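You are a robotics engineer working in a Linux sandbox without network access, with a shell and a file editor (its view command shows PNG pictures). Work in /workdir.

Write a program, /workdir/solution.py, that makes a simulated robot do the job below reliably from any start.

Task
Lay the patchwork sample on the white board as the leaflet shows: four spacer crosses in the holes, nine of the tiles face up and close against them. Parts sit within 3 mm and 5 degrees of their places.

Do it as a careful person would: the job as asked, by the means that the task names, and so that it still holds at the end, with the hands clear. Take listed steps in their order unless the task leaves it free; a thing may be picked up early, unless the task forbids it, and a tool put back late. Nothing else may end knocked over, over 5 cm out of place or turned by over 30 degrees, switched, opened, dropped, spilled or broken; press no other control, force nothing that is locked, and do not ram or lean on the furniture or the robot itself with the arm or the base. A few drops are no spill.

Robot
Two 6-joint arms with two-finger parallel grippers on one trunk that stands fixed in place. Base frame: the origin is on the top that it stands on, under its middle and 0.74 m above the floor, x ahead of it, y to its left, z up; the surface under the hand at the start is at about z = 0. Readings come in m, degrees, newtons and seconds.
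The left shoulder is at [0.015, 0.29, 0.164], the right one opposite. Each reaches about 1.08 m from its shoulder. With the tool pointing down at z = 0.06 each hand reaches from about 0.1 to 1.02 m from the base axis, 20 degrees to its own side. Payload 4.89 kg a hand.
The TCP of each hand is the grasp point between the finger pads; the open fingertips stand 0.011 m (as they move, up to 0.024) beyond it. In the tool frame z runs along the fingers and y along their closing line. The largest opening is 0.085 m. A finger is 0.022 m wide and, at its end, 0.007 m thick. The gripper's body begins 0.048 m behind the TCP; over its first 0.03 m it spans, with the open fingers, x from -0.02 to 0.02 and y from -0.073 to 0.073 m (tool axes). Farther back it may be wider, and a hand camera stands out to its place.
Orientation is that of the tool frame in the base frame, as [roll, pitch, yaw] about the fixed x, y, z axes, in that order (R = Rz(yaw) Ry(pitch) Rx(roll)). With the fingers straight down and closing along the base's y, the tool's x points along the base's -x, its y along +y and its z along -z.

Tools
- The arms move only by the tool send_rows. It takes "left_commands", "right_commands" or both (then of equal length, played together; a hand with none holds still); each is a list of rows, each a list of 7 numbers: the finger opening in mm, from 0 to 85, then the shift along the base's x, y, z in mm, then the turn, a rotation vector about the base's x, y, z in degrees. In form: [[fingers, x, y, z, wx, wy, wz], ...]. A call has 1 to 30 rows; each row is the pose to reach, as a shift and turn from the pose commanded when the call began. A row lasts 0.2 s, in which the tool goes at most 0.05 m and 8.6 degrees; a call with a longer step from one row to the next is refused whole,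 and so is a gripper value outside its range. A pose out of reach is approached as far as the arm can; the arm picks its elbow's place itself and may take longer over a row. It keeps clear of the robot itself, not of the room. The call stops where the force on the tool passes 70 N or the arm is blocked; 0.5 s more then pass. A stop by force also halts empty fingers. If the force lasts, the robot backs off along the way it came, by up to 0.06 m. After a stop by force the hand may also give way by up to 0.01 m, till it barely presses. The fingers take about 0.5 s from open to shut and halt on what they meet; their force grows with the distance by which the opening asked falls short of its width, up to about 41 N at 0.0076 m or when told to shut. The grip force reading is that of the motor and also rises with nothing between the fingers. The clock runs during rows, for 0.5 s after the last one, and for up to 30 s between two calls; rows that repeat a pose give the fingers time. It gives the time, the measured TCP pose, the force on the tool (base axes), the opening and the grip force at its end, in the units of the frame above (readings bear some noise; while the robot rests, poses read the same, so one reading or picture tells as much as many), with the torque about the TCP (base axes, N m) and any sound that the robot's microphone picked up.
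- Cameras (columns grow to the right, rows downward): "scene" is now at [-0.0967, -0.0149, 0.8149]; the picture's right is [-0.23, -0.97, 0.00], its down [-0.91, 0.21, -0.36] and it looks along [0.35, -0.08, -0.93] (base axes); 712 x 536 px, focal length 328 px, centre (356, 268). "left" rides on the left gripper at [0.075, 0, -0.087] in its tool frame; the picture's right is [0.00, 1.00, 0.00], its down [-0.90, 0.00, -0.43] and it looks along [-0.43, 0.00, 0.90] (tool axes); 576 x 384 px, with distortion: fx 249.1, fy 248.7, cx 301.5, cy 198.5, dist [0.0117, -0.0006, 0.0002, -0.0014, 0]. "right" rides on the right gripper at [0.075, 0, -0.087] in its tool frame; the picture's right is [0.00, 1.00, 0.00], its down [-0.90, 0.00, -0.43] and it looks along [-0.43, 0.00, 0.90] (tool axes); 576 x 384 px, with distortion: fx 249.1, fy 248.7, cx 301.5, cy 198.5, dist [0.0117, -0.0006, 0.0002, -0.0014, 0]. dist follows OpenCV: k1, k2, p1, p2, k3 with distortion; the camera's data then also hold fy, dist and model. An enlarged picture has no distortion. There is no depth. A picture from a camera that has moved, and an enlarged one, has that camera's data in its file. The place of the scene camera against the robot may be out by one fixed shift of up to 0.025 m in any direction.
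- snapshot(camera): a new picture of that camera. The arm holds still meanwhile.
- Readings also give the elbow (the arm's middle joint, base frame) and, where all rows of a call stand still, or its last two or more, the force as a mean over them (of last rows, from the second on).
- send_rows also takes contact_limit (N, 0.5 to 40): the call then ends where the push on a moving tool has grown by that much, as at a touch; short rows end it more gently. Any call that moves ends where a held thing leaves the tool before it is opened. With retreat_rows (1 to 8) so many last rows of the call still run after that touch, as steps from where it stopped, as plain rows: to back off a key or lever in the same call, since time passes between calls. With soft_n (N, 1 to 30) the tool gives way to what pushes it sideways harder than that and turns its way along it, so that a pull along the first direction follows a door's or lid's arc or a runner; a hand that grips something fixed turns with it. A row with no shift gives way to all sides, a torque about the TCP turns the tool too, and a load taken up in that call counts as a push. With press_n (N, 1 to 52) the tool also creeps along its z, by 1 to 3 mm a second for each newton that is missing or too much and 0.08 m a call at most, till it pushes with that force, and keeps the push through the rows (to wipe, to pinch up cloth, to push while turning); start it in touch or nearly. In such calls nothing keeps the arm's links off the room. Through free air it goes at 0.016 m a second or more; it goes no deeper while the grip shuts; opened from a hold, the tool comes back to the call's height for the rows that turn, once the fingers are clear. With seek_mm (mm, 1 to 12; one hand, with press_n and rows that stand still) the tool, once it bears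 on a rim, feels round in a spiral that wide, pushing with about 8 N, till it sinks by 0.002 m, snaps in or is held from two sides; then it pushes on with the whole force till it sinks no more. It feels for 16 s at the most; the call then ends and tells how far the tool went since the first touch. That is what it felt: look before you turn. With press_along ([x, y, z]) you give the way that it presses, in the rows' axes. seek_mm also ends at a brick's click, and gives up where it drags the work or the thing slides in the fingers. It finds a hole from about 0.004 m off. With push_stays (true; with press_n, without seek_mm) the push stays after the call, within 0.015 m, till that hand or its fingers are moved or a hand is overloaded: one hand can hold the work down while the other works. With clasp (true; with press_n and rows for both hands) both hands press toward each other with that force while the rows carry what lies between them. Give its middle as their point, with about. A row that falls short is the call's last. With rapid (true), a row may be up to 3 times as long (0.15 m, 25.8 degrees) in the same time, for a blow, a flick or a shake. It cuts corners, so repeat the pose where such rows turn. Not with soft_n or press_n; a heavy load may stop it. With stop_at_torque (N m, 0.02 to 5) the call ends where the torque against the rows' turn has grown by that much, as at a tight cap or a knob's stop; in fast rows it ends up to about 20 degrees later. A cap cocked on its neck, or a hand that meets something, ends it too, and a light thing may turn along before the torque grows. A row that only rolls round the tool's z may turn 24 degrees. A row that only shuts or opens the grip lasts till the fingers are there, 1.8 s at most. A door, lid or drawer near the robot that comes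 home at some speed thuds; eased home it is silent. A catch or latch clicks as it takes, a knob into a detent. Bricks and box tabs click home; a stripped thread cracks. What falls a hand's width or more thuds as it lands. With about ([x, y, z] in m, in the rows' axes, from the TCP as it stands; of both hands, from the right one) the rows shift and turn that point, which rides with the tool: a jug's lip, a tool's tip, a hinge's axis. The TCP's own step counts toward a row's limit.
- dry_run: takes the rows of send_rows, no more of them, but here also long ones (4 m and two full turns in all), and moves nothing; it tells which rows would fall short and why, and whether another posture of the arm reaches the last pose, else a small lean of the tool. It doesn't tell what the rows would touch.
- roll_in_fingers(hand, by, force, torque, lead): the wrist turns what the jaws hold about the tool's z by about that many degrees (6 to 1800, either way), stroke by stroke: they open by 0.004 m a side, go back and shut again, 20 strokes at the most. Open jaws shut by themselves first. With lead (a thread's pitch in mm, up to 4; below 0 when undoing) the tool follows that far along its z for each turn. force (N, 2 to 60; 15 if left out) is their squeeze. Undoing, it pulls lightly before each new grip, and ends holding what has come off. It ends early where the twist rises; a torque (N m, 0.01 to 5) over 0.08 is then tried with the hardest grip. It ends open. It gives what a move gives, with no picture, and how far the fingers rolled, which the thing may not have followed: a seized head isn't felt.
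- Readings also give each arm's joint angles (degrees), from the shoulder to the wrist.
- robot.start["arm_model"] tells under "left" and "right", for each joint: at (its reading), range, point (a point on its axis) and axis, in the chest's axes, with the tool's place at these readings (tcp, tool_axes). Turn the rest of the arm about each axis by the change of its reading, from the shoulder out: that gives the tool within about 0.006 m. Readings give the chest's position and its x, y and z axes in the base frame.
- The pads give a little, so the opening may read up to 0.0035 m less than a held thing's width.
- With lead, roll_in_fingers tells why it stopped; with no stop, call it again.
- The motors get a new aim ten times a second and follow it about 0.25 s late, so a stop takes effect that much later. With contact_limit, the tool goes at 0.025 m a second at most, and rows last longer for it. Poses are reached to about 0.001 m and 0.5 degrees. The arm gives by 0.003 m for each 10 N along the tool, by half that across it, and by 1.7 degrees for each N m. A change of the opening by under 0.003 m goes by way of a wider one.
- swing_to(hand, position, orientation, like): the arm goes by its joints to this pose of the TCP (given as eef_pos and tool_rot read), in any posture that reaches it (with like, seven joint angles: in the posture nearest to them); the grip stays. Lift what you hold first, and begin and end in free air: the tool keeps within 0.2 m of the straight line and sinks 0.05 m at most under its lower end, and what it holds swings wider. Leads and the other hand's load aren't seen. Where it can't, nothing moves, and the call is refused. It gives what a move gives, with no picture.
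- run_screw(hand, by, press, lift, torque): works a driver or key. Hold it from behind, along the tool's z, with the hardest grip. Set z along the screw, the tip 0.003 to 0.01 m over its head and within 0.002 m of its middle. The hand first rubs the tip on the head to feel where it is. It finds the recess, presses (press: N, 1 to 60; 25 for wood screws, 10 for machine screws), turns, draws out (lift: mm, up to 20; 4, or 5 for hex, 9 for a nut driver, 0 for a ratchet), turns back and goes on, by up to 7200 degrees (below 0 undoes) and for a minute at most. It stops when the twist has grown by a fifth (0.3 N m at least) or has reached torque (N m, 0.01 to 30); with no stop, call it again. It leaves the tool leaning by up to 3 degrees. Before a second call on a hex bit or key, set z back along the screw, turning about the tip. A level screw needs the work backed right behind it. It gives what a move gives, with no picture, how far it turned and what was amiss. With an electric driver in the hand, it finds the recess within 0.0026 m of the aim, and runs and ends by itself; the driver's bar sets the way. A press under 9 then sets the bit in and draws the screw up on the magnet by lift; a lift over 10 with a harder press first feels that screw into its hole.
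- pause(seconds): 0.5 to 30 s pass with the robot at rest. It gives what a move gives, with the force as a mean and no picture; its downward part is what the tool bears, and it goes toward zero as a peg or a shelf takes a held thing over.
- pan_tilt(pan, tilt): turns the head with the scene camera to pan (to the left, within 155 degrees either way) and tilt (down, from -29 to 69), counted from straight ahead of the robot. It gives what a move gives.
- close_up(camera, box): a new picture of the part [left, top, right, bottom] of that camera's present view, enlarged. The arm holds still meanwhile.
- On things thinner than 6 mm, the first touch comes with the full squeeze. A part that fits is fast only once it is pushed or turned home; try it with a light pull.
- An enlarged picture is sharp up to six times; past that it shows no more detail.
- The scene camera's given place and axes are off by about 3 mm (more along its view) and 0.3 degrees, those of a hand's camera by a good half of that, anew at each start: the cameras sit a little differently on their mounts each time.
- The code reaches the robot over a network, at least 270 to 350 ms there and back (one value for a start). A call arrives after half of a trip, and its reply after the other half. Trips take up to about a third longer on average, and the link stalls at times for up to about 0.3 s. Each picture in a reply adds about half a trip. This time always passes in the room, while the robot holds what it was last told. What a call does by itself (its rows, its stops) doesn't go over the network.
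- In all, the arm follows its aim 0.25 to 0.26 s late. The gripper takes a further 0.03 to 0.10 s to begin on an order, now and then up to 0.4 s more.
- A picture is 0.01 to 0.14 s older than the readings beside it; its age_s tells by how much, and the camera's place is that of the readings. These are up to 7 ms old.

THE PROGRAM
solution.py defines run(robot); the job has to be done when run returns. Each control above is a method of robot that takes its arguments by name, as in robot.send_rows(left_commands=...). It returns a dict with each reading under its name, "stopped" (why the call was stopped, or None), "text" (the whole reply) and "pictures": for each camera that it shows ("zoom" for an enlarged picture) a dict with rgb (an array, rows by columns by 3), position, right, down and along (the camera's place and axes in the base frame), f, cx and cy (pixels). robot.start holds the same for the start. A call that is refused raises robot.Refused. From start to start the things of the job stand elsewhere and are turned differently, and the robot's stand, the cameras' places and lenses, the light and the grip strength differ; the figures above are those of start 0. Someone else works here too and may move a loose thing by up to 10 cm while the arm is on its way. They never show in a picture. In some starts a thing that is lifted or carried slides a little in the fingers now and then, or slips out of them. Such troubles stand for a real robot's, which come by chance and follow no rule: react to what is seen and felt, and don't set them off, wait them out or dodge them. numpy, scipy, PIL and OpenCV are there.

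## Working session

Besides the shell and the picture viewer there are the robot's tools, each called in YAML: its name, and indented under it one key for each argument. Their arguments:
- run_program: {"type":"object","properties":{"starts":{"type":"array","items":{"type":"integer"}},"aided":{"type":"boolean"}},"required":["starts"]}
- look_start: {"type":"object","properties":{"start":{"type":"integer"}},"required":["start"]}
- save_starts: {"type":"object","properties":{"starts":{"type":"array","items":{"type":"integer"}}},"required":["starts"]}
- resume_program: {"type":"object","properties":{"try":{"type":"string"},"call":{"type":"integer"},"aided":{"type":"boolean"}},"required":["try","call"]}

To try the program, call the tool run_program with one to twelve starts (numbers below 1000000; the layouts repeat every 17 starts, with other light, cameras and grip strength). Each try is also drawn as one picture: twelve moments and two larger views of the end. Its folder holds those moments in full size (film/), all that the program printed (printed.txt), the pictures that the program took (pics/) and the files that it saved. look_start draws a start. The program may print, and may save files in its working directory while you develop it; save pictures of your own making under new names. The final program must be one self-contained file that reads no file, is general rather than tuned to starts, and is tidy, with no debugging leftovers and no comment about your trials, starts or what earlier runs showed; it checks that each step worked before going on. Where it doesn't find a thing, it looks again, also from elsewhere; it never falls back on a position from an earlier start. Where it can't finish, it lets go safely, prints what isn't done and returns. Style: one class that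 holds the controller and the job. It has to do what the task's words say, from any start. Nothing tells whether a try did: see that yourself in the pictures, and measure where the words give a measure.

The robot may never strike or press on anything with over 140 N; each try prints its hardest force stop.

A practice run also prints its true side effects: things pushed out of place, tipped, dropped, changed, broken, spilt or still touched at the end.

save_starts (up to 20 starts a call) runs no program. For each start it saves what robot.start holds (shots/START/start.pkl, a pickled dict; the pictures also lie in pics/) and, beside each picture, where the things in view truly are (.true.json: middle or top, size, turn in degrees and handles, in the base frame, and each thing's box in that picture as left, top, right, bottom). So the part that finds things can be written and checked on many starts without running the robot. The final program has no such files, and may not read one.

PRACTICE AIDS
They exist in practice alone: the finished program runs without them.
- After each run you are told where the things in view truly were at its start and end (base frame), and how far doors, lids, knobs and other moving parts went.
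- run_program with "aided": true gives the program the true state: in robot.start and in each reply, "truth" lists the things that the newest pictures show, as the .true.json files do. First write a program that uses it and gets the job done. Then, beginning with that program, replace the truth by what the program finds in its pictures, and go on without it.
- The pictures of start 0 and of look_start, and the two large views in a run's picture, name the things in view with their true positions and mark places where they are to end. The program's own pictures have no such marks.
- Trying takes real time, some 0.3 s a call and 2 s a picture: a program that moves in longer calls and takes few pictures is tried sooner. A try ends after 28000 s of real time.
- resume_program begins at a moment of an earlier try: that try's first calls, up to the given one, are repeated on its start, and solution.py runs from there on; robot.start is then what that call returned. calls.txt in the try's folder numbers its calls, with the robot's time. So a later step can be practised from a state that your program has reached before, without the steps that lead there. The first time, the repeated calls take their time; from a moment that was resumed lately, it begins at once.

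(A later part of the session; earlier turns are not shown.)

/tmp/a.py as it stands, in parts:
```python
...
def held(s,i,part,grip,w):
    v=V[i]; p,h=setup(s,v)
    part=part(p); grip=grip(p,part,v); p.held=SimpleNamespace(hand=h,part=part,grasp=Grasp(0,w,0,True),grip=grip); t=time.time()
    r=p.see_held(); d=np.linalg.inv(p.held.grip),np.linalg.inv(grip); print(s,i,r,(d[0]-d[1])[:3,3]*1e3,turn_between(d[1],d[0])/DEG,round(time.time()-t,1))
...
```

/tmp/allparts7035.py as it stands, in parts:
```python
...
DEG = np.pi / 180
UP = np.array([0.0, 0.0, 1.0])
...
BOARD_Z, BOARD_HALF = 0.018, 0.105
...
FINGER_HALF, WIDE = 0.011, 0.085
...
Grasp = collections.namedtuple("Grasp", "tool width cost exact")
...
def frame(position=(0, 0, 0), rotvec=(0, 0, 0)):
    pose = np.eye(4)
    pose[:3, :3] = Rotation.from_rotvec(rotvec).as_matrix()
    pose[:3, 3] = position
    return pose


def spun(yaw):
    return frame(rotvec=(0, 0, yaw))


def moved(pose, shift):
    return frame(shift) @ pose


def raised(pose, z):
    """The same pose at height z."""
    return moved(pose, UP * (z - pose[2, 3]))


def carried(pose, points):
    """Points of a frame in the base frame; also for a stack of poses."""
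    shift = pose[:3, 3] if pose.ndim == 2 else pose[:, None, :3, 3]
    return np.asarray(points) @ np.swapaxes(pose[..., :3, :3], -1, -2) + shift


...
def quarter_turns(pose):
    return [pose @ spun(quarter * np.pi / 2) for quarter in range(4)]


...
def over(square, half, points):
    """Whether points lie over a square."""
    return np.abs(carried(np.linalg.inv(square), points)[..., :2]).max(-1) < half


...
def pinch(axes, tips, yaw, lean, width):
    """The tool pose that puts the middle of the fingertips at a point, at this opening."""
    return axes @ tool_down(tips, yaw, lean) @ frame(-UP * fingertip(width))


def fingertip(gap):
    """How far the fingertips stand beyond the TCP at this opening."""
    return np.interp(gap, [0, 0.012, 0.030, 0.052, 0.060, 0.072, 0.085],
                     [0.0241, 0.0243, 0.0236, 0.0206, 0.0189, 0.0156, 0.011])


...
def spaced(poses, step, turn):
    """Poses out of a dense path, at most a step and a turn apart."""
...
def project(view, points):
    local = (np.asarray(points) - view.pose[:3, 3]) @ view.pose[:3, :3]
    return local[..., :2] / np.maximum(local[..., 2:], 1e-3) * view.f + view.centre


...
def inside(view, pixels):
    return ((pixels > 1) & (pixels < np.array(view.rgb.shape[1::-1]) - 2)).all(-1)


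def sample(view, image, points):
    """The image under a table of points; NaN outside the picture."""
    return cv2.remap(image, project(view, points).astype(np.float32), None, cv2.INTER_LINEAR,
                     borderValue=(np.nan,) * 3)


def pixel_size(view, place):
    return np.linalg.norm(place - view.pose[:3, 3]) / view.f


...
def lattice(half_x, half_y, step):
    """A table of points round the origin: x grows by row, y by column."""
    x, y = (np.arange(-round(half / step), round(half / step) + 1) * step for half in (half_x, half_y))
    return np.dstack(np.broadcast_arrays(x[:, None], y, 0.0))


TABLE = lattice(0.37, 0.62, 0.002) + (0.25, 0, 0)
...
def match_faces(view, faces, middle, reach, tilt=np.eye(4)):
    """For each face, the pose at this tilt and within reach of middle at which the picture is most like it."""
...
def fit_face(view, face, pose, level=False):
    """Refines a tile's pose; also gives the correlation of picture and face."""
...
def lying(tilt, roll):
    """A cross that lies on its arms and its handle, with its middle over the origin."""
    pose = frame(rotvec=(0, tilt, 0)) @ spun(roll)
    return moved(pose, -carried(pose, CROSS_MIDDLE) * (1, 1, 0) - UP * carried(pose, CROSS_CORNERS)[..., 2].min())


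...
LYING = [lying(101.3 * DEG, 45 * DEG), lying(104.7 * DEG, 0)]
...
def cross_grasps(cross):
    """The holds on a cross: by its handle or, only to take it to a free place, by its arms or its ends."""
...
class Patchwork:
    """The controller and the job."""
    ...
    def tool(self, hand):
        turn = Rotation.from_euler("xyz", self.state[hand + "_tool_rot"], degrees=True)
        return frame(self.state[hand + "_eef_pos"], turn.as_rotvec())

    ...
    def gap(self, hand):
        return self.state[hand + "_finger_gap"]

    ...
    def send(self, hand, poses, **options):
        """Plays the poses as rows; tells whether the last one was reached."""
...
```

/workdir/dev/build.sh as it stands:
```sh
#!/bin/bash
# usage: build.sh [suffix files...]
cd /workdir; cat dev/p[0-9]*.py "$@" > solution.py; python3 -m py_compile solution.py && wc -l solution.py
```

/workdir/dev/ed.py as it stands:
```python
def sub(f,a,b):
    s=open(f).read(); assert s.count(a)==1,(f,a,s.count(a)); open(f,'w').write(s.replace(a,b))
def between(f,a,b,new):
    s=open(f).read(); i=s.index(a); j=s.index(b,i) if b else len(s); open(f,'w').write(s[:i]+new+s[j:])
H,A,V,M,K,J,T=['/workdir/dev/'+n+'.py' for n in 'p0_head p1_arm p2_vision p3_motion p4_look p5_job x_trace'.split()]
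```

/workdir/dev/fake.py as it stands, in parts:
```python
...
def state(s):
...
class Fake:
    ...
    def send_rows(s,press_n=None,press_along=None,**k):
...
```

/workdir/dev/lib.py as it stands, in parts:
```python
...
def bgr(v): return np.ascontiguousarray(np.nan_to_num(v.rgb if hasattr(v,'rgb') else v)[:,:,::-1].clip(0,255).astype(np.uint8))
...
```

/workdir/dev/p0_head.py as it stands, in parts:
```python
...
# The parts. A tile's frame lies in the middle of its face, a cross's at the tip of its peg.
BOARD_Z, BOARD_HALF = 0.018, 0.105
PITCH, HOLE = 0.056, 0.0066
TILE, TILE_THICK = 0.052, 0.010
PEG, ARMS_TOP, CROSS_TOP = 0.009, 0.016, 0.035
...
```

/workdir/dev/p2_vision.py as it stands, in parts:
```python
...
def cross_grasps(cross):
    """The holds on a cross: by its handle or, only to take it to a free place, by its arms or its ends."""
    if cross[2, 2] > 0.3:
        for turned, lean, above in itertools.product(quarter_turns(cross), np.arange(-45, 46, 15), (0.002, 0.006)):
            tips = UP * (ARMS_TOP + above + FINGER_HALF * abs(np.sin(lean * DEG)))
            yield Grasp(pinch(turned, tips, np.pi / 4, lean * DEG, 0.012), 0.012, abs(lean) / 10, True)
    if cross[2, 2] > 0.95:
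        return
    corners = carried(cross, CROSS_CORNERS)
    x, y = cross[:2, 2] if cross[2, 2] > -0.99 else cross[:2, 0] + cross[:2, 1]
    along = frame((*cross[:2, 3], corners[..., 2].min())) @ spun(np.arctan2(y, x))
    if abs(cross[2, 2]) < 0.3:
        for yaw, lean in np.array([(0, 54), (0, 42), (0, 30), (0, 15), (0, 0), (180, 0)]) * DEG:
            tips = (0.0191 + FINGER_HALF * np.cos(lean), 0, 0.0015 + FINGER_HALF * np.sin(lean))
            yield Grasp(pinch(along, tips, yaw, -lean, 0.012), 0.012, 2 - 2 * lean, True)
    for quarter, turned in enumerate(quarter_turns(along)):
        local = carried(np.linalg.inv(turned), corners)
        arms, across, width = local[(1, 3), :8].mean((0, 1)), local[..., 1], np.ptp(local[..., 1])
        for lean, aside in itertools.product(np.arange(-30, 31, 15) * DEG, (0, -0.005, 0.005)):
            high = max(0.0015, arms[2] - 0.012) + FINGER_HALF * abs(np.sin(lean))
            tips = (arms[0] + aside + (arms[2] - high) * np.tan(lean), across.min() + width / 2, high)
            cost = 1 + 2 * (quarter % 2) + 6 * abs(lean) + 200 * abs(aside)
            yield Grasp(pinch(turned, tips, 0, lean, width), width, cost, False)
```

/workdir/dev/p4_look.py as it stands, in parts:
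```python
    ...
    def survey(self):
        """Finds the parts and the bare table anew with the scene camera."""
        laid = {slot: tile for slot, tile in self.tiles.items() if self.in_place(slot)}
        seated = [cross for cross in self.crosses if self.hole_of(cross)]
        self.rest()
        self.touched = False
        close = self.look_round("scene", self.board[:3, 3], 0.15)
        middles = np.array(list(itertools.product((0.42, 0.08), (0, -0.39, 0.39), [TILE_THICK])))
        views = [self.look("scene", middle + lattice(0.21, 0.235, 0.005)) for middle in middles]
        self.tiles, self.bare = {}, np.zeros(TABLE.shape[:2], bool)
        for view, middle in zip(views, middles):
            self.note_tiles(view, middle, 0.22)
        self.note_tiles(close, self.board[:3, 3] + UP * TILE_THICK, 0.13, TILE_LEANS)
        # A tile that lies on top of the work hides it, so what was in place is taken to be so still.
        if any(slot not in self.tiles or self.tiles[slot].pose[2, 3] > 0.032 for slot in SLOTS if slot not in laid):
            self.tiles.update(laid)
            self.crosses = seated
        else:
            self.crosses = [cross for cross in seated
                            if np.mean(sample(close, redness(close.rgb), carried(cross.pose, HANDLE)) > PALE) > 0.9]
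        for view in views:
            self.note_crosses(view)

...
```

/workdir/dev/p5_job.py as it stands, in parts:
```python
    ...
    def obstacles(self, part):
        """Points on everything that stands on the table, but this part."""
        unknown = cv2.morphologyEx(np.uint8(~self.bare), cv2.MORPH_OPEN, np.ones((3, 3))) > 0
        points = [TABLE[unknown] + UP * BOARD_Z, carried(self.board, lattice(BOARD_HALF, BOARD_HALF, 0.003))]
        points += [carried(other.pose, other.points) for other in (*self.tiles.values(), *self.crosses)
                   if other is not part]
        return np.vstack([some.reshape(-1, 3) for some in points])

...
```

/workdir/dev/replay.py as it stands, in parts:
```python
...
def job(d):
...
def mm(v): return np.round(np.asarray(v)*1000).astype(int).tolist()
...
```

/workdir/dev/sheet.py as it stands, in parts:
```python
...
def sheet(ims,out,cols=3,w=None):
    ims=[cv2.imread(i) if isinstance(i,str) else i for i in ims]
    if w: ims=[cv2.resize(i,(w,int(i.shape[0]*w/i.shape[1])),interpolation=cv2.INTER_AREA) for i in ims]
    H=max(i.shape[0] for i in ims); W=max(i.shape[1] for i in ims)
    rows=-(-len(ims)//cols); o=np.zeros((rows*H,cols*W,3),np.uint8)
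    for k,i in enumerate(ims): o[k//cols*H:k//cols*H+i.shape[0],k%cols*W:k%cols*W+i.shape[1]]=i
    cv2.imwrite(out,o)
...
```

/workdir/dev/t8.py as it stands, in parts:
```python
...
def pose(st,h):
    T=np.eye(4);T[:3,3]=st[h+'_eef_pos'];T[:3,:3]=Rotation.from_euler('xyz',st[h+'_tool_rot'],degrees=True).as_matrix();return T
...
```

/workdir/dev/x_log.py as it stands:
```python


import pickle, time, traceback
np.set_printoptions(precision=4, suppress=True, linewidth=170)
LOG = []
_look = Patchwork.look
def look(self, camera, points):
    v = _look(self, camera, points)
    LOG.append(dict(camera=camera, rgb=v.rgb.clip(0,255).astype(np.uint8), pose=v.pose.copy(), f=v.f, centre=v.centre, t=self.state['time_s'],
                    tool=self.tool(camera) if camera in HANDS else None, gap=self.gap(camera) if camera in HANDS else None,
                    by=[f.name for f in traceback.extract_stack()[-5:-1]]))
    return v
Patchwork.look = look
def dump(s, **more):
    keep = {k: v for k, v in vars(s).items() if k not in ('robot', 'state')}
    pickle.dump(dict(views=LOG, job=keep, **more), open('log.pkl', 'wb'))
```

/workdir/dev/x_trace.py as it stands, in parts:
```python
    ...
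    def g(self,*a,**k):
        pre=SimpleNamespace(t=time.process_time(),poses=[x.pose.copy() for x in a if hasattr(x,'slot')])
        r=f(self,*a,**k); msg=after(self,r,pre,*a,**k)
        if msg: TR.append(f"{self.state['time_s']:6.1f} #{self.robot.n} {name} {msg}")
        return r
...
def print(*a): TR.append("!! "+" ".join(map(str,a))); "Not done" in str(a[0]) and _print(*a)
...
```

View /tmp/a.png

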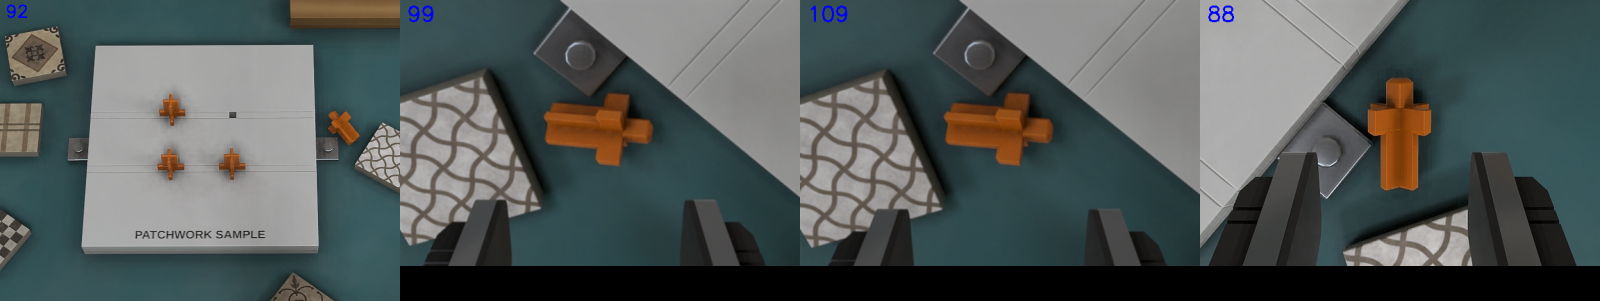

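View /tmp/b.png

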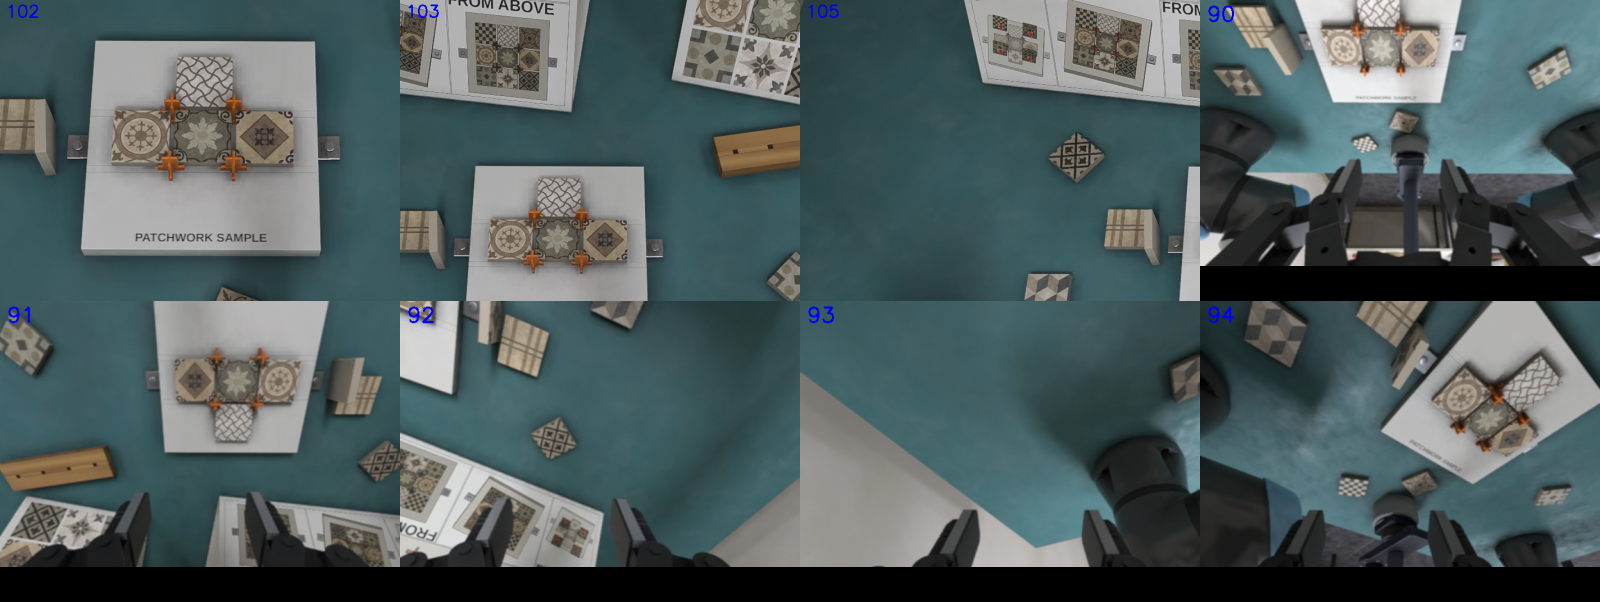

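```bash
cd /workdir/dev; cat mc.py; cat fake.py | head -60
```

```text
from fake import *
import copy
from scipy.spatial import cKDTree
kind,seed,n=sys.argv[1],int(sys.argv[2]),int(sys.argv[3]); rng=np.random.default_rng(seed)
LAY=sorted({int(f.split('start')[-1].split('/')[0])%17 for f in glob.glob('/workdir/runs/*/first.pkl')})
S={s:state(s) for s in LAY}; bad=0; k=0; costs=[]
while k<n:
    s=rng.choice(LAY); p=copy.copy(S[s]); p.tiles={a:new_tile(a,t.pose) for a,t in p.tiles.items()}; p.crosses=[new_cross(c.pose) for c in p.crosses]
    seats=[new_cross(moved(hole_pose(p.board,c),-UP*PEG)) for c in CORNERS]
    a=rng.uniform(0,7); d=np.array([np.cos(a),np.sin(a),0])
    if kind=='tile':
        i=rng.integers(9); slot=SLOTS[i]
        if slot not in p.tiles: continue
        p.crosses=seats
        for q in SLOTS[:i]: p.tiles[q]=new_tile(q,slot_pose(p.board,q))
        part=p.tiles[slot]; part.pose=moved(part.pose,d*rng.uniform(.06,.1))@spun(rng.uniform(-.3,.3))
    else:
        i=rng.integers(len(p.crosses)); part=p.crosses[i]; p.crosses=seats[:i]+p.crosses[i:]
        rest=spun(rng.uniform(0,7))@LYING[rng.random()<.3]
        if kind=='cross': part.pose=moved(rest,part.pose[:3,3]*(1,1,0)+d*rng.uniform(.06,.11))
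        else:
            at=p.board[:3,3]*(1,1,0)+d*rng.uniform(0,.18); part.pose=moved(rest,at+UP*BOARD_Z*(np.abs(at-p.board[:3,3])[:2].max()<.1))
    ob=p.obstacles(part); pts=carried(part.pose,part.points); ob=ob[ob[:,2]>pts[:,2].min()+.003]
    if cKDTree(ob[:,:2]).query(pts[:,:2])[0].min()<.003: continue
    if min(room_to_sign(np.insert(pts,3,0,1),*sg) for sg in p.signs)<.003 or abs(pts[:,1]).max()>.6 or pts[:,0].min()<-.11: continue
    k+=1; t=time.time(); w=p.plan(part); costs.append(w.cost)
    if np.isinf(w.cost) or w.free<.0005:
        bad+=1; print(s,part.name,pts.mean(0),'board',p.board[:2,3],'none' if np.isinf(w.cost) else f'free {w.free*1e3:.1f}',f'{time.time()-t:.0f}s',flush=True)
print(kind,'bad',bad,'of',n,np.percentile(costs,[50,75,90]))
from off import *
import os
class Refused(Exception): pass
def board_of(s):
    f=f'/workdir/shots/{s}/board.npy'
    if not os.path.exists(f):
        st=pickle.load(open(f'/workdir/shots/{s}/start.pkl','rb')); b=find_board(mkview(st['pictures']['scene']),(0.33,0),0.25)[0]
        np.save(f,b[:2,3])
    b=np.load(f); return round((b[0]-.02)/.05)*.05+.02, round(b[1]/.05)*.05
def state(s):
    fs=sorted(f for f in glob.glob('/workdir/runs/*/first.pkl') if int(f.split('start')[-1].split('/')[0])%17==s)
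    st=pickle.load(open(f'/workdir/shots/{s}/start.pkl','rb'))
    if fs:
        p=Patchwork(SimpleNamespace(start=st)); d=pickle.load(open(fs[-1],'rb'))
        for k in ('board','signs','faces','bare'): setattr(p,k,d[k])
        p.tiles={k:new_tile(k,t.pose) for k,t in d['tiles'].items()}; p.crosses=[new_cross(c.pose) for c in d['crosses']]
        for h in HANDS: set_joints(p,h,REST)
        return p
    p=offline(s,False); p.board=frame((*board_of(s),BOARD_Z))
    p.bare&=~(np.abs(carried(np.linalg.inv(p.board),TABLE)[...,:2])<.105).all(2)
    for n,pos,yaw,tilt in truth(s):
        if n=='spacer cross':
            c=frame((*pos[:2],0))@spun(yaw*DEG)
            p.crosses.append(new_cross(c@LYING[0] if pos[2]<.012 else moved(c,UP*(pos[2]-.018))))
    return p
class Fake:
    Refused=Refused
    def __init__(s,p): s.p=p; s.n=0; s.t=0; s.start=p.robot.start; s.least=1
    def send_rows(s,press_n=None,press_along=None,**k):
        p=s.p; h=[x for x in HANDS if x+'_commands' in k][0]; rows=np.array(k[h+'_commands']); s.n+=1; s.t+=len(rows)*.2+.9
        assert len(rows)<=30
        d=np.diff(np.vstack([np.zeros(6),rows[:,1:]]),axis=0); assert np.linalg.norm(d[:,:3],axis=1).max()<50,d
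        R=Rotation.from_rotvec(np.vstack([np.zeros(3),rows[:,4:]])*DEG); assert (R[1:]*R[:-1].inv()).magnitude().max()<8.6*DEG
        aim=p.aim[h].copy()
        for r in rows:
            T=frame(rotvec=r[4:]*DEG)@aim; T[:3,3]=aim[:3,3]+r[1:4]/1000
            j=joints_for(p.shoulder[h],T[None]); rm=p.room(h,j)[0]
            if rm<-.012: print('   tight',h,T[:3,3],rm)
        if press_n:
            T=moved(T,np.array(press_along)*len(rows)*.0003*press_n)
            if p.held: T=moved(T,UP*max(0,(s.goal-T@np.linalg.inv(p.held.grip))[2,3]))
        set_joints(p,h,joints_for(p.shoulder[h],T[None])[0]); p.aim[h]=aim
        g=rows[-1,0]/1000
        if p.held and p.held.hand==h: g=max(g,p.held.grasp.width)
        return {h+'_finger_gap':g,'stopped':None}
def simulate(s,verbose=True):
    p=state(s); r=p.robot=Fake(p); out=[]
    p.see=lambda h,part:None; p.see_held=lambda:p.held.grip; p.search=lambda f:None
    put,plan=p.put,p.plan
    def put2(goal): r.goal=goal; put(goal)
    def plan2(part):
        t=time.time(); w=plan(part)
        if np.isinf(w.cost): return w
        relay=min(distance(w.goal,g) for g in p.homes(part))>.001
        if w.cost>3.5 or relay: out.append(f"{NAME.get(part.slot,'cross')[:5]}({part.pose[0,3]:.2f},{part.pose[1,3]:.2f}) {w.hand[0]} p{w.park[0]/DEG:.0f} l{np.arccos(min(1,-w.grasp.tool[2,2]))/DEG:.0f} f{w.free*1e3:.0f} c{w.cost:.0f}{' RELAY' if relay else ''} {time.time()-t:.0f}s")
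        return w
    p.put,p.plan=put2,plan2
    for name,action in p.still_to_do():
        try: action()
        except Trouble as e:
```

```bash
cd /workdir/dev; cat > /tmp/t4.py <<'EOF'
import sys; sys.path.insert(0,'/workdir/dev')
from replay import *
p,V,tr=job('../runs/018_start77')
ims=[]
for i in (77,78,88,99,128):
  for z in (0.002,0.004,0.006,0.008):
    pts=carried(raised(p.board,z)@frame((0,-0.116,0)),lattice(0.02,0.02,0.00015))
    im=bgr(sample(V[i],V[i].rgb,pts)*1.5)
    for a in (-0.011,0,0.011):
        k=int(round(len(im)/2+a/0.00015)); im[k,::4]=(0,0,255); im[::4,k]=(0,0,255)
    cv2.putText(im,f'{i} {z*1000:.0f}',(5,20),0,.6,(255,0,0),2); ims.append(im)
sheet(ims,'/tmp/a.png',4,230)
EOF
python3 /tmp/t4.py
```

```text
(no output)
```

View /tmp/a.png

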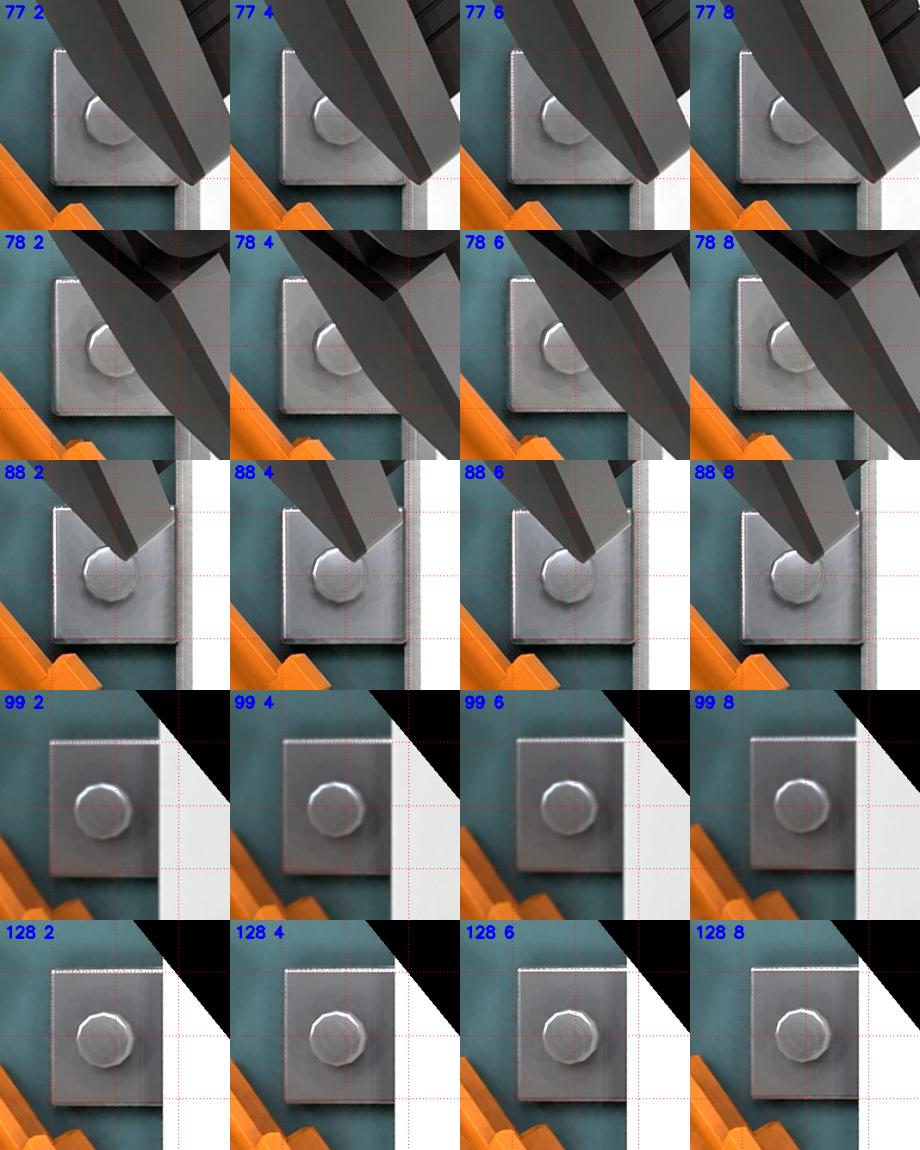

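```bash
cd /workdir/dev; export OMP_NUM_THREADS=1; python3 - <<'EOF'
from ed import *
sub('mc.py',"""        else:
            at=p""","""        elif kind=='edge':
            at=p.board[:3,3]*(1,1,0)+np.array([rng.uniform(-.11,.11),-rng.uniform(.11,.15),0]); part.pose=moved(rest,at)
        else:
            at=p""")
sub('mc.py',"[0].min()<.003: continue","[0].min()<(.0015 if kind=='edge' else .003): continue")
EOF
(timeout 560 python3 mc.py edge 1 70 > /tmp/m1.txt 2>&1 & timeout 560 python3 mc.py edge 2 70 > /tmp/m2.txt 2>&1; wait); cat /tmp/m1.txt /tmp/m2.txt
```

```text
7 cross [ 0.2435 -0.1296  0.0089] board [ 0.3199 -0.    ] free -2.4 3s
7 cross [ 0.2923 -0.129   0.0089] board [ 0.3199 -0.    ] free -6.4 3s
7 cross [ 0.2952 -0.1327  0.011 ] board [ 0.3199 -0.    ] free -6.3 3s
edge bad 3 of 70 [11.1593 14.1953 17.3295]
16 cross [ 0.3517 -0.1269  0.0089] board [ 0.3199 -0.0001] free -3.2 4s
11 cross [ 0.3204 -0.171   0.0089] board [ 0.27   -0.0499] free -6.3 3s
edge bad 2 of 70 [10.6968 12.9313 14.3343]
```

```bash
cd /workdir/dev; export OMP_NUM_THREADS=1; cat > /tmp/e.py <<'EOF'
from ed import *
sub(H,'''BOARD_Z, BOARD_HALF = 0.018, 0.105
''','''BOARD_Z, BOARD_HALF = 0.018, 0.105
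BRACKET_Z, BRACKET_HALF = 0.005, 0.012
''')
between(J,'''        unknown = cv2.morph''','''        points += [carried(other''','''        unknown = TABLE[cv2.morphologyEx(np.uint8(~self.bare), cv2.MORPH_OPEN, np.ones((3, 3))) > 0]
        unknown[:, 2] = BOARD_Z
        for side in (-1, 1):
            bracket = self.board @ frame((0, side * (BOARD_HALF + BRACKET_HALF), 0))
            unknown[over(bracket, BRACKET_HALF + 0.004, unknown), 2] = BRACKET_Z
        points = [unknown, carried(self.board, lattice(BOARD_HALF, BOARD_HALF, 0.003))]
''')
between(V,'''    for quarter, turned in enumerate(quarter_turns(along)):''',None,'''    for (quarter, turned), lift in itertools.product(enumerate(quarter_turns(along)), (0, 0.006, 0.0105)):
        local = carried(np.linalg.inv(turned), corners)
        arms, across, width = local[(1, 3), :8].mean((0, 1)), local[..., 1], np.ptp(local[..., 1])
        level = max(0.0015, arms[2] - 0.012) + lift
        if lift and np.ptp(across[local[..., 2] > level + 0.003]) < width - 0.002:
            continue
        for lean, aside in itertools.product([0] if lift else np.arange(-30, 31, 15) * DEG, (0, -0.005, 0.005)):
            high = level + FINGER_HALF * abs(np.sin(lean))
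            tips = (arms[0] + aside + (arms[2] - high) * np.tan(lean), across.min() + width / 2, high)
            cost = 1 + 2 * (quarter % 2) + 6 * abs(lean) + 200 * abs(aside) + 400 * lift
            yield Grasp(pinch(turned, tips, 0, lean, width), width, cost, False)
''')
# a tile that lies on the work
between(K,'''        # A tile that lies on top of the work''','''            self.tiles.update(laid)''','''        # A tile that has fallen on the work hides it, so what was in place is taken to be so still.
        if any(slot not in self.tiles or over(self.board, BOARD_HALF, self.tiles[slot].pose[:3, 3])
               for slot in SLOTS if slot not in laid):
''')
EOF
PYTHONPATH=. python3 /tmp/e.py
cat > /tmp/t5.py <<'EOF'
import sys; sys.path.insert(0,'/workdir/dev')
from lib import *
for c in LYING+[lying(np.pi,0),lying(130*DEG,.3),lying(50*DEG,.3),lying(75*DEG,0),lying(25*DEG,0)]:
    print(collections.Counter((round(g.width*1e3),round(carried(g.tool,UP*fingertip(g.width))[2]*1e3)) for g in cross_grasps(c) if not g.exact and g.tool[2,2]<-.99))
EOF
python3 /tmp/t5.py
(timeout 500 python3 mc.py edge 1 70 > /tmp/m1.txt 2>&1 & timeout 500 python3 mc.py edge 2 70 > /tmp/m2.txt 2>&1; wait); cat /tmp/m1.txt /tmp/m2.txt
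```

```text
Counter({(19, 2): 6, (19, 8): 6, (19, 12): 6, (35, 2): 6, (35, 8): 6})
Counter({(24, 2): 6, (24, 8): 6, (35, 2): 6, (35, 8): 6})
Counter({(19, 10): 12, (19, 16): 12, (19, 21): 12})
Counter({(24, 7): 6, (24, 13): 6, (32, 7): 6})
Counter({(24, 2): 6, (24, 7): 6, (32, 2): 6, (32, 8): 6, (32, 12): 6})
Counter({(24, 2): 6, (24, 8): 6, (35, 2): 6, (35, 8): 6})
Counter({(24, 2): 6, (24, 8): 6, (24, 12): 6, (28, 2): 6, (28, 8): 6})
7 cross [ 0.2952 -0.1327  0.011 ] board [ 0.3199 -0.    ] free -3.5 4s
edge bad 1 of 70 [10.9416 13.6698 16.4119]
11 cross [ 0.3204 -0.171   0.0089] board [ 0.27   -0.0499] free -6.3 4s
edge bad 1 of 70 [10.5392 12.9313 14.3343]
```

```bash
cd /workdir/dev; export OMP_NUM_THREADS=1; cat > /tmp/t6.py <<'EOF'
import sys; sys.path.insert(0,'/workdir/dev')
from replay import *
p,V,tr=job('../runs/018_start70'); slot=(-1,0); face={slot:p.faces[slot]}
true=np.array([.268,.193,.026]); n=np.array([-np.sin(5*DEG),np.cos(5*DEG),0])
ST=[spun(y*DEG)@frame(rotvec=(0,np.pi/2,0)) for y in range(0,360,15)]
for i in range(90,102):
    v=V[i]; s=v.pose[:3,3]-true; px=project(v,true)
    print(i,mm(v.pose[:3,3]),'facing',round(n@s/np.linalg.norm(s),2),px.round(),f'{pixel_size(v,true)*1e3:.2f} mm/px',end=' ')
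    if inside(v,px) and n@s>0:
        t=time.time(); mid=true+(.02,.02,.005)
        M=[match_faces(v,face,mid,.04,T)[slot] for T in ST if T[:3,2]@s>.2*np.linalg.norm(s)]
        for sc,g in sorted(M,key=lambda o:-o[0])[:3]:
            tile,score=fit_face(v,face[slot],g); print(f'| {sc:.2f} {score:.2f}',mm(tile[:3,3]),tile[:3,2].round(2),end='')
        print(f' {time.time()-t:.1f}s',end='')
    print()
EOF
python3 /tmp/t6.py; head -5 ../runs/018_start70/calls.txt | cut -c1-200; for s in 70 76 77; do grep -A2 INJECTED ../runs/018_start$s/trace.txt | tail -1 | cut -c1-30; done
```

```text
90 [387, 18, 299] facing -0.53 [122.  72.] 1.34 mm/px 
91 [255, 1, 339] facing -0.52 [493. 114.] 1.19 mm/px 
92 [244, 269, 326] facing 0.25 [132.  19.] 0.97 mm/px | 0.44 0.30 [294, 201, 31] [-0.66  0.75  0.06]| 0.43 0.27 [285, 224, 42] [ 0.31  0.95 -0.01]| 0.42 0.31 [285, 221, 42] [-0.3   0.96  0.01] 0.5s
93 [422, 426, 298] facing 0.56 [841. -97.] 1.16 mm/px 
94 [337, 280, 300] facing 0.27 [297.  79.] 0.87 mm/px | 0.47 0.28 [291, 208, 37] [ 1.   -0.    0.03]| 0.44 0.33 [276, 199, 22] [0.85 0.52 0.09]| 0.41 0.25 [282, 204, 32] [0.94 0.32 0.07] 0.5s
95 [381, -165, 299] facing -0.79 [-418. -167.] 1.59 mm/px 
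96 [382, -21, 295] facing -0.62 [86. 70.] 1.42 mm/px 
97 [253, 0, 337] facing -0.52 [493. 116.] 1.19 mm/px 
98 [244, -270, 323] facing -0.83 [1182. -290.] 1.76 mm/px 
99 [419, -428, 296] facing -0.91 [-5704. -2855.] 2.08 mm/px 
100 [334, -281, 297] facing -0.87 [ 45. 264.] 1.65 mm/px 
101 [377, 164, 297] facing -0.13 [322.  77.] 1.02 mm/px 
1 1.3 s send_rows
2 3.0 s send_rows
3 8.0 s send_rows
4 12.4 s send_rows
5 13.9 s pan_tilt
 787.0 #334 survey tiles 7 cro
 831.4 #360 survey tiles 8 cro
 667.6 #279 survey tiles 9 cro
```

```bash
cd /workdir/dev; export OMP_NUM_THREADS=1; (timeout 570 python3 mc.py tile 11 220 > /tmp/m1.txt 2>&1 & timeout 570 python3 mc.py cross 12 110 > /tmp/m2.txt 2>&1; wait); cat /tmp/m1.txt /tmp/m2.txt; cd ..; grep -h "left the tool" runs/01[678]*/trace.txt | grep 'NOT REACHED' | sed 's/; the commanded pose is now the measured one//' | cut -c1-150
```

```text
tile bad 0 of 220 [1.9483 2.3222 3.2659]
13 cross [ 0.576  -0.0906  0.0089] board [0.3199 0.    ] none 0s
cross bad 1 of 110 [10.4352 12.0005 13.7562]
 482.7 #209 send NOT REACHED left {} stopped in row 7 (left hand): the held thing left the tool off [6.5, 167.1, -1.0] [0.2, -0.2, 41.9] force [-0.1, 
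 528.2 #230 send NOT REACHED left {} stopped in row 5 (left hand): the held thing left the tool off [-19.4, 115.5, 4.7] [-0.6, -8.3, -8.5] force [0.2,
 569.0 #276 send NOT REACHED left {} stopped in row 7 (left hand): the held thing left the tool off [-0.1, 0.4, -1.0] [-0.3, -0.2, 0.2] force [0.1, -0
 676.2 #326 send NOT REACHED left {} stopped in row 4 (left hand): the held thing left the tool off [-0.3, -0.5, -1.6] [-0.2, 0.1, 0.2] force [-0.1, 0
 231.2 #101 send NOT REACHED right {} stopped in row 16 (right hand): the held thing left the tool off [-4.4, -2.2, -0.1] [-12.4, 22.9, -8.9] force [-
 669.4 #309 send NOT REACHED left {} stopped in row 15 (left hand): the held thing left the tool off [-22.0, -61.7, -2.4] [-0.1, 0.0, -20.4] force [-0
 359.2 #141 send NOT REACHED right {} stopped in row 17 (right hand): the held thing left the tool off [-32.2, 74.3, 3.7] [-1.0, -27.3, -16.3] force [
 423.0 #166 send NOT REACHED right {} stopped in row 6 (right hand): the held thing left the tool off [-29.9, -212.0, -8.4] [-40.3, 78.7, 59.8] force 
 791.4 #333 send NOT REACHED left {} stopped in row 7 (left hand): the held thing left the tool off [0.5, 0.7, -1.1] [0.0, -0.1, -0.1] force [0.1, -0.
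 977.2 #423 send NOT REACHED right {} stopped in row 7 (right hand): the held thing left the tool off [-0.4, -0.0, -0.7] [-0.1, -0.1, 0.2] force [0.5,
 700.7 #314 send NOT REACHED right {} stopped in row 18 (right hand): the held thing left the tool off [0.2, -1.5, -1.4] [0.1, -0.2, 0.3] force [0.2, 
 717.9 #324 send NOT REACHED left {} stopped in row 7 (left hand): the held thing left the tool off [0.1, 0.7, -1.9] [-0.2, -0.4, 0.1] force [0.4, -0.
 762.1 #344 send NOT REACHED left {} stopped in row 11 (left hand): the held thing left the tool off [-0.1, 0.3, -0.1] [0.1, 0.0, 0.0] force [-0.1, 1.
 381.1 #159 send NOT REACHED right {} stopped in row 20 (right hand): the held thing left the tool off [-1.6, -4.0, -1.3] [-0.4, -0.1, -0.1] force [0.
 938.3 #420 send NOT REACHED right {} stopped in row 7 (right hand): the held thing left the tool off [-0.3, 0.5, 0.0] [-0.1, -0.2, -0.0] force [0.3, 
 540.7 #231 send NOT REACHED left {} stopped in row 12 (left hand): the held thing left the tool off [18.2, 123.1, -1.5] [0.3, -0.3, 33.1] force [0.0,
 926.8 #429 send NOT REACHED left {} stopped in row 7 (left hand): the held thing left the tool off [-0.5, 0.4, -0.7] [-0.2, -0.4, -0.0] force [-0.9, 
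 883.4 #415 send NOT REACHED right {} stopped in row 7 (right hand): the held thing left the tool off [-0.0, -0.2, -0.0] [-0.0, -0.3, -0.1] force [-1.
1126.9 #536 send NOT REACHED left {} stopped in row 10 (left hand): the held thing left the tool off [107.8, 187.7, -0.6] [0.6, 0.0, 25.6] force [-0.3
 607.3 #254 send NOT REACHED left {} stopped in row 8 (left hand): the held thing left the tool off [37.5, 79.5, 1.5] [0.1, -0.3, 24.7] force [-0.6, 0
1108.0 #451 send NOT REACHED left {} stopped in row 11 (left hand): the held thing left the tool off [-103.7, -93.1, -0.0] [0.2, 0.3, -73.1] force [0.
 380.8 #157 send NOT REACHED left {} stopped in row 1 (left hand): the held thing left the tool off [7.9, 10.7, -4.2] [37.9, 35.2, 43.2] force [0.2, -
 704.4 #309 send NOT REACHED right {} stopped in row 7 (right hand): the held thing left the tool off [-0.4, 0.1, -1.8] [0.3, 0.0, 0.2] force [-0.6, 0
1155.6 #530 send NOT REACHED left {} stopped in row 7 (left hand): the held thing left the tool off [0.1, 0.2, -0.1] [-0.1, 0.0, 0.1] force [0.3, 0.8,
1300.0 #599 send NOT REACHED left {} stopped in row 19 (left hand): the held thing left the tool off [-0.3, -0.3, -0.4] [0.1, -0.2, -0.0] force [0.0, 
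```

```bash
cd /workdir; cat > dev/x_drop2.py <<'EOF'

RNG=np.random.default_rng()
ARMED=[False,0]; P_DROP=0.6
_put=Patchwork.put
def put(s,goal):
    ARMED[0]=RNG.random()<P_DROP and ARMED[1]<2
    ARMED[1]=ARMED[1]+1 if ARMED[0] else 0
    return _put(s,goal)
Patchwork.put=put
_follow=Patchwork.follow
def follow(s,hand,poses,step,**k):
    if not (s.held and ARMED[0]): return _follow(s,hand,poses,step,**k)
    ARMED[0]=False
    poses=spaced(np.array(poses),step,7*DEG); poses+=poses[-1:]*4
    at=[carried(np.linalg.inv(s.board),(p@np.linalg.inv(s.held.grip))[:3,3]) for p in poses]
    near=[i for i,a in enumerate(at[:-3]) if np.abs(a[:2]).max()<.15] or [0]
    i=int(RNG.choice(near)); first=max(0,i-15)
    for a in range(0,first,20):
        if not s.send(hand,poses[a:min(a+20,first)]): return False
    rows=s.rows(hand,poses[first:i+4]); g=s.opening[hand]*1000; w=s.gap(hand)*1000+4
    R=rows[hand+'_commands']
    for r in R[max(i-first-1,0):]: r[0]=w
    R+=[R[-1]]*2+[[g]+R[-1][1:]]*4
    s.state.update(s.robot.send_rows(**rows)); s.aim[hand]=s.tool(hand)
    print(f"INJECTED drop of {s.held.part.name} at {mm(at[i])}")
    s.state['stopped']='dropped'
    return False
Patchwork.follow=follow
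EOF
dev/build.sh dev/x_log.py dev/x_trace.py dev/x_drop2.py; python3 -c "import solution"
```

```text
1622 solution.py
```

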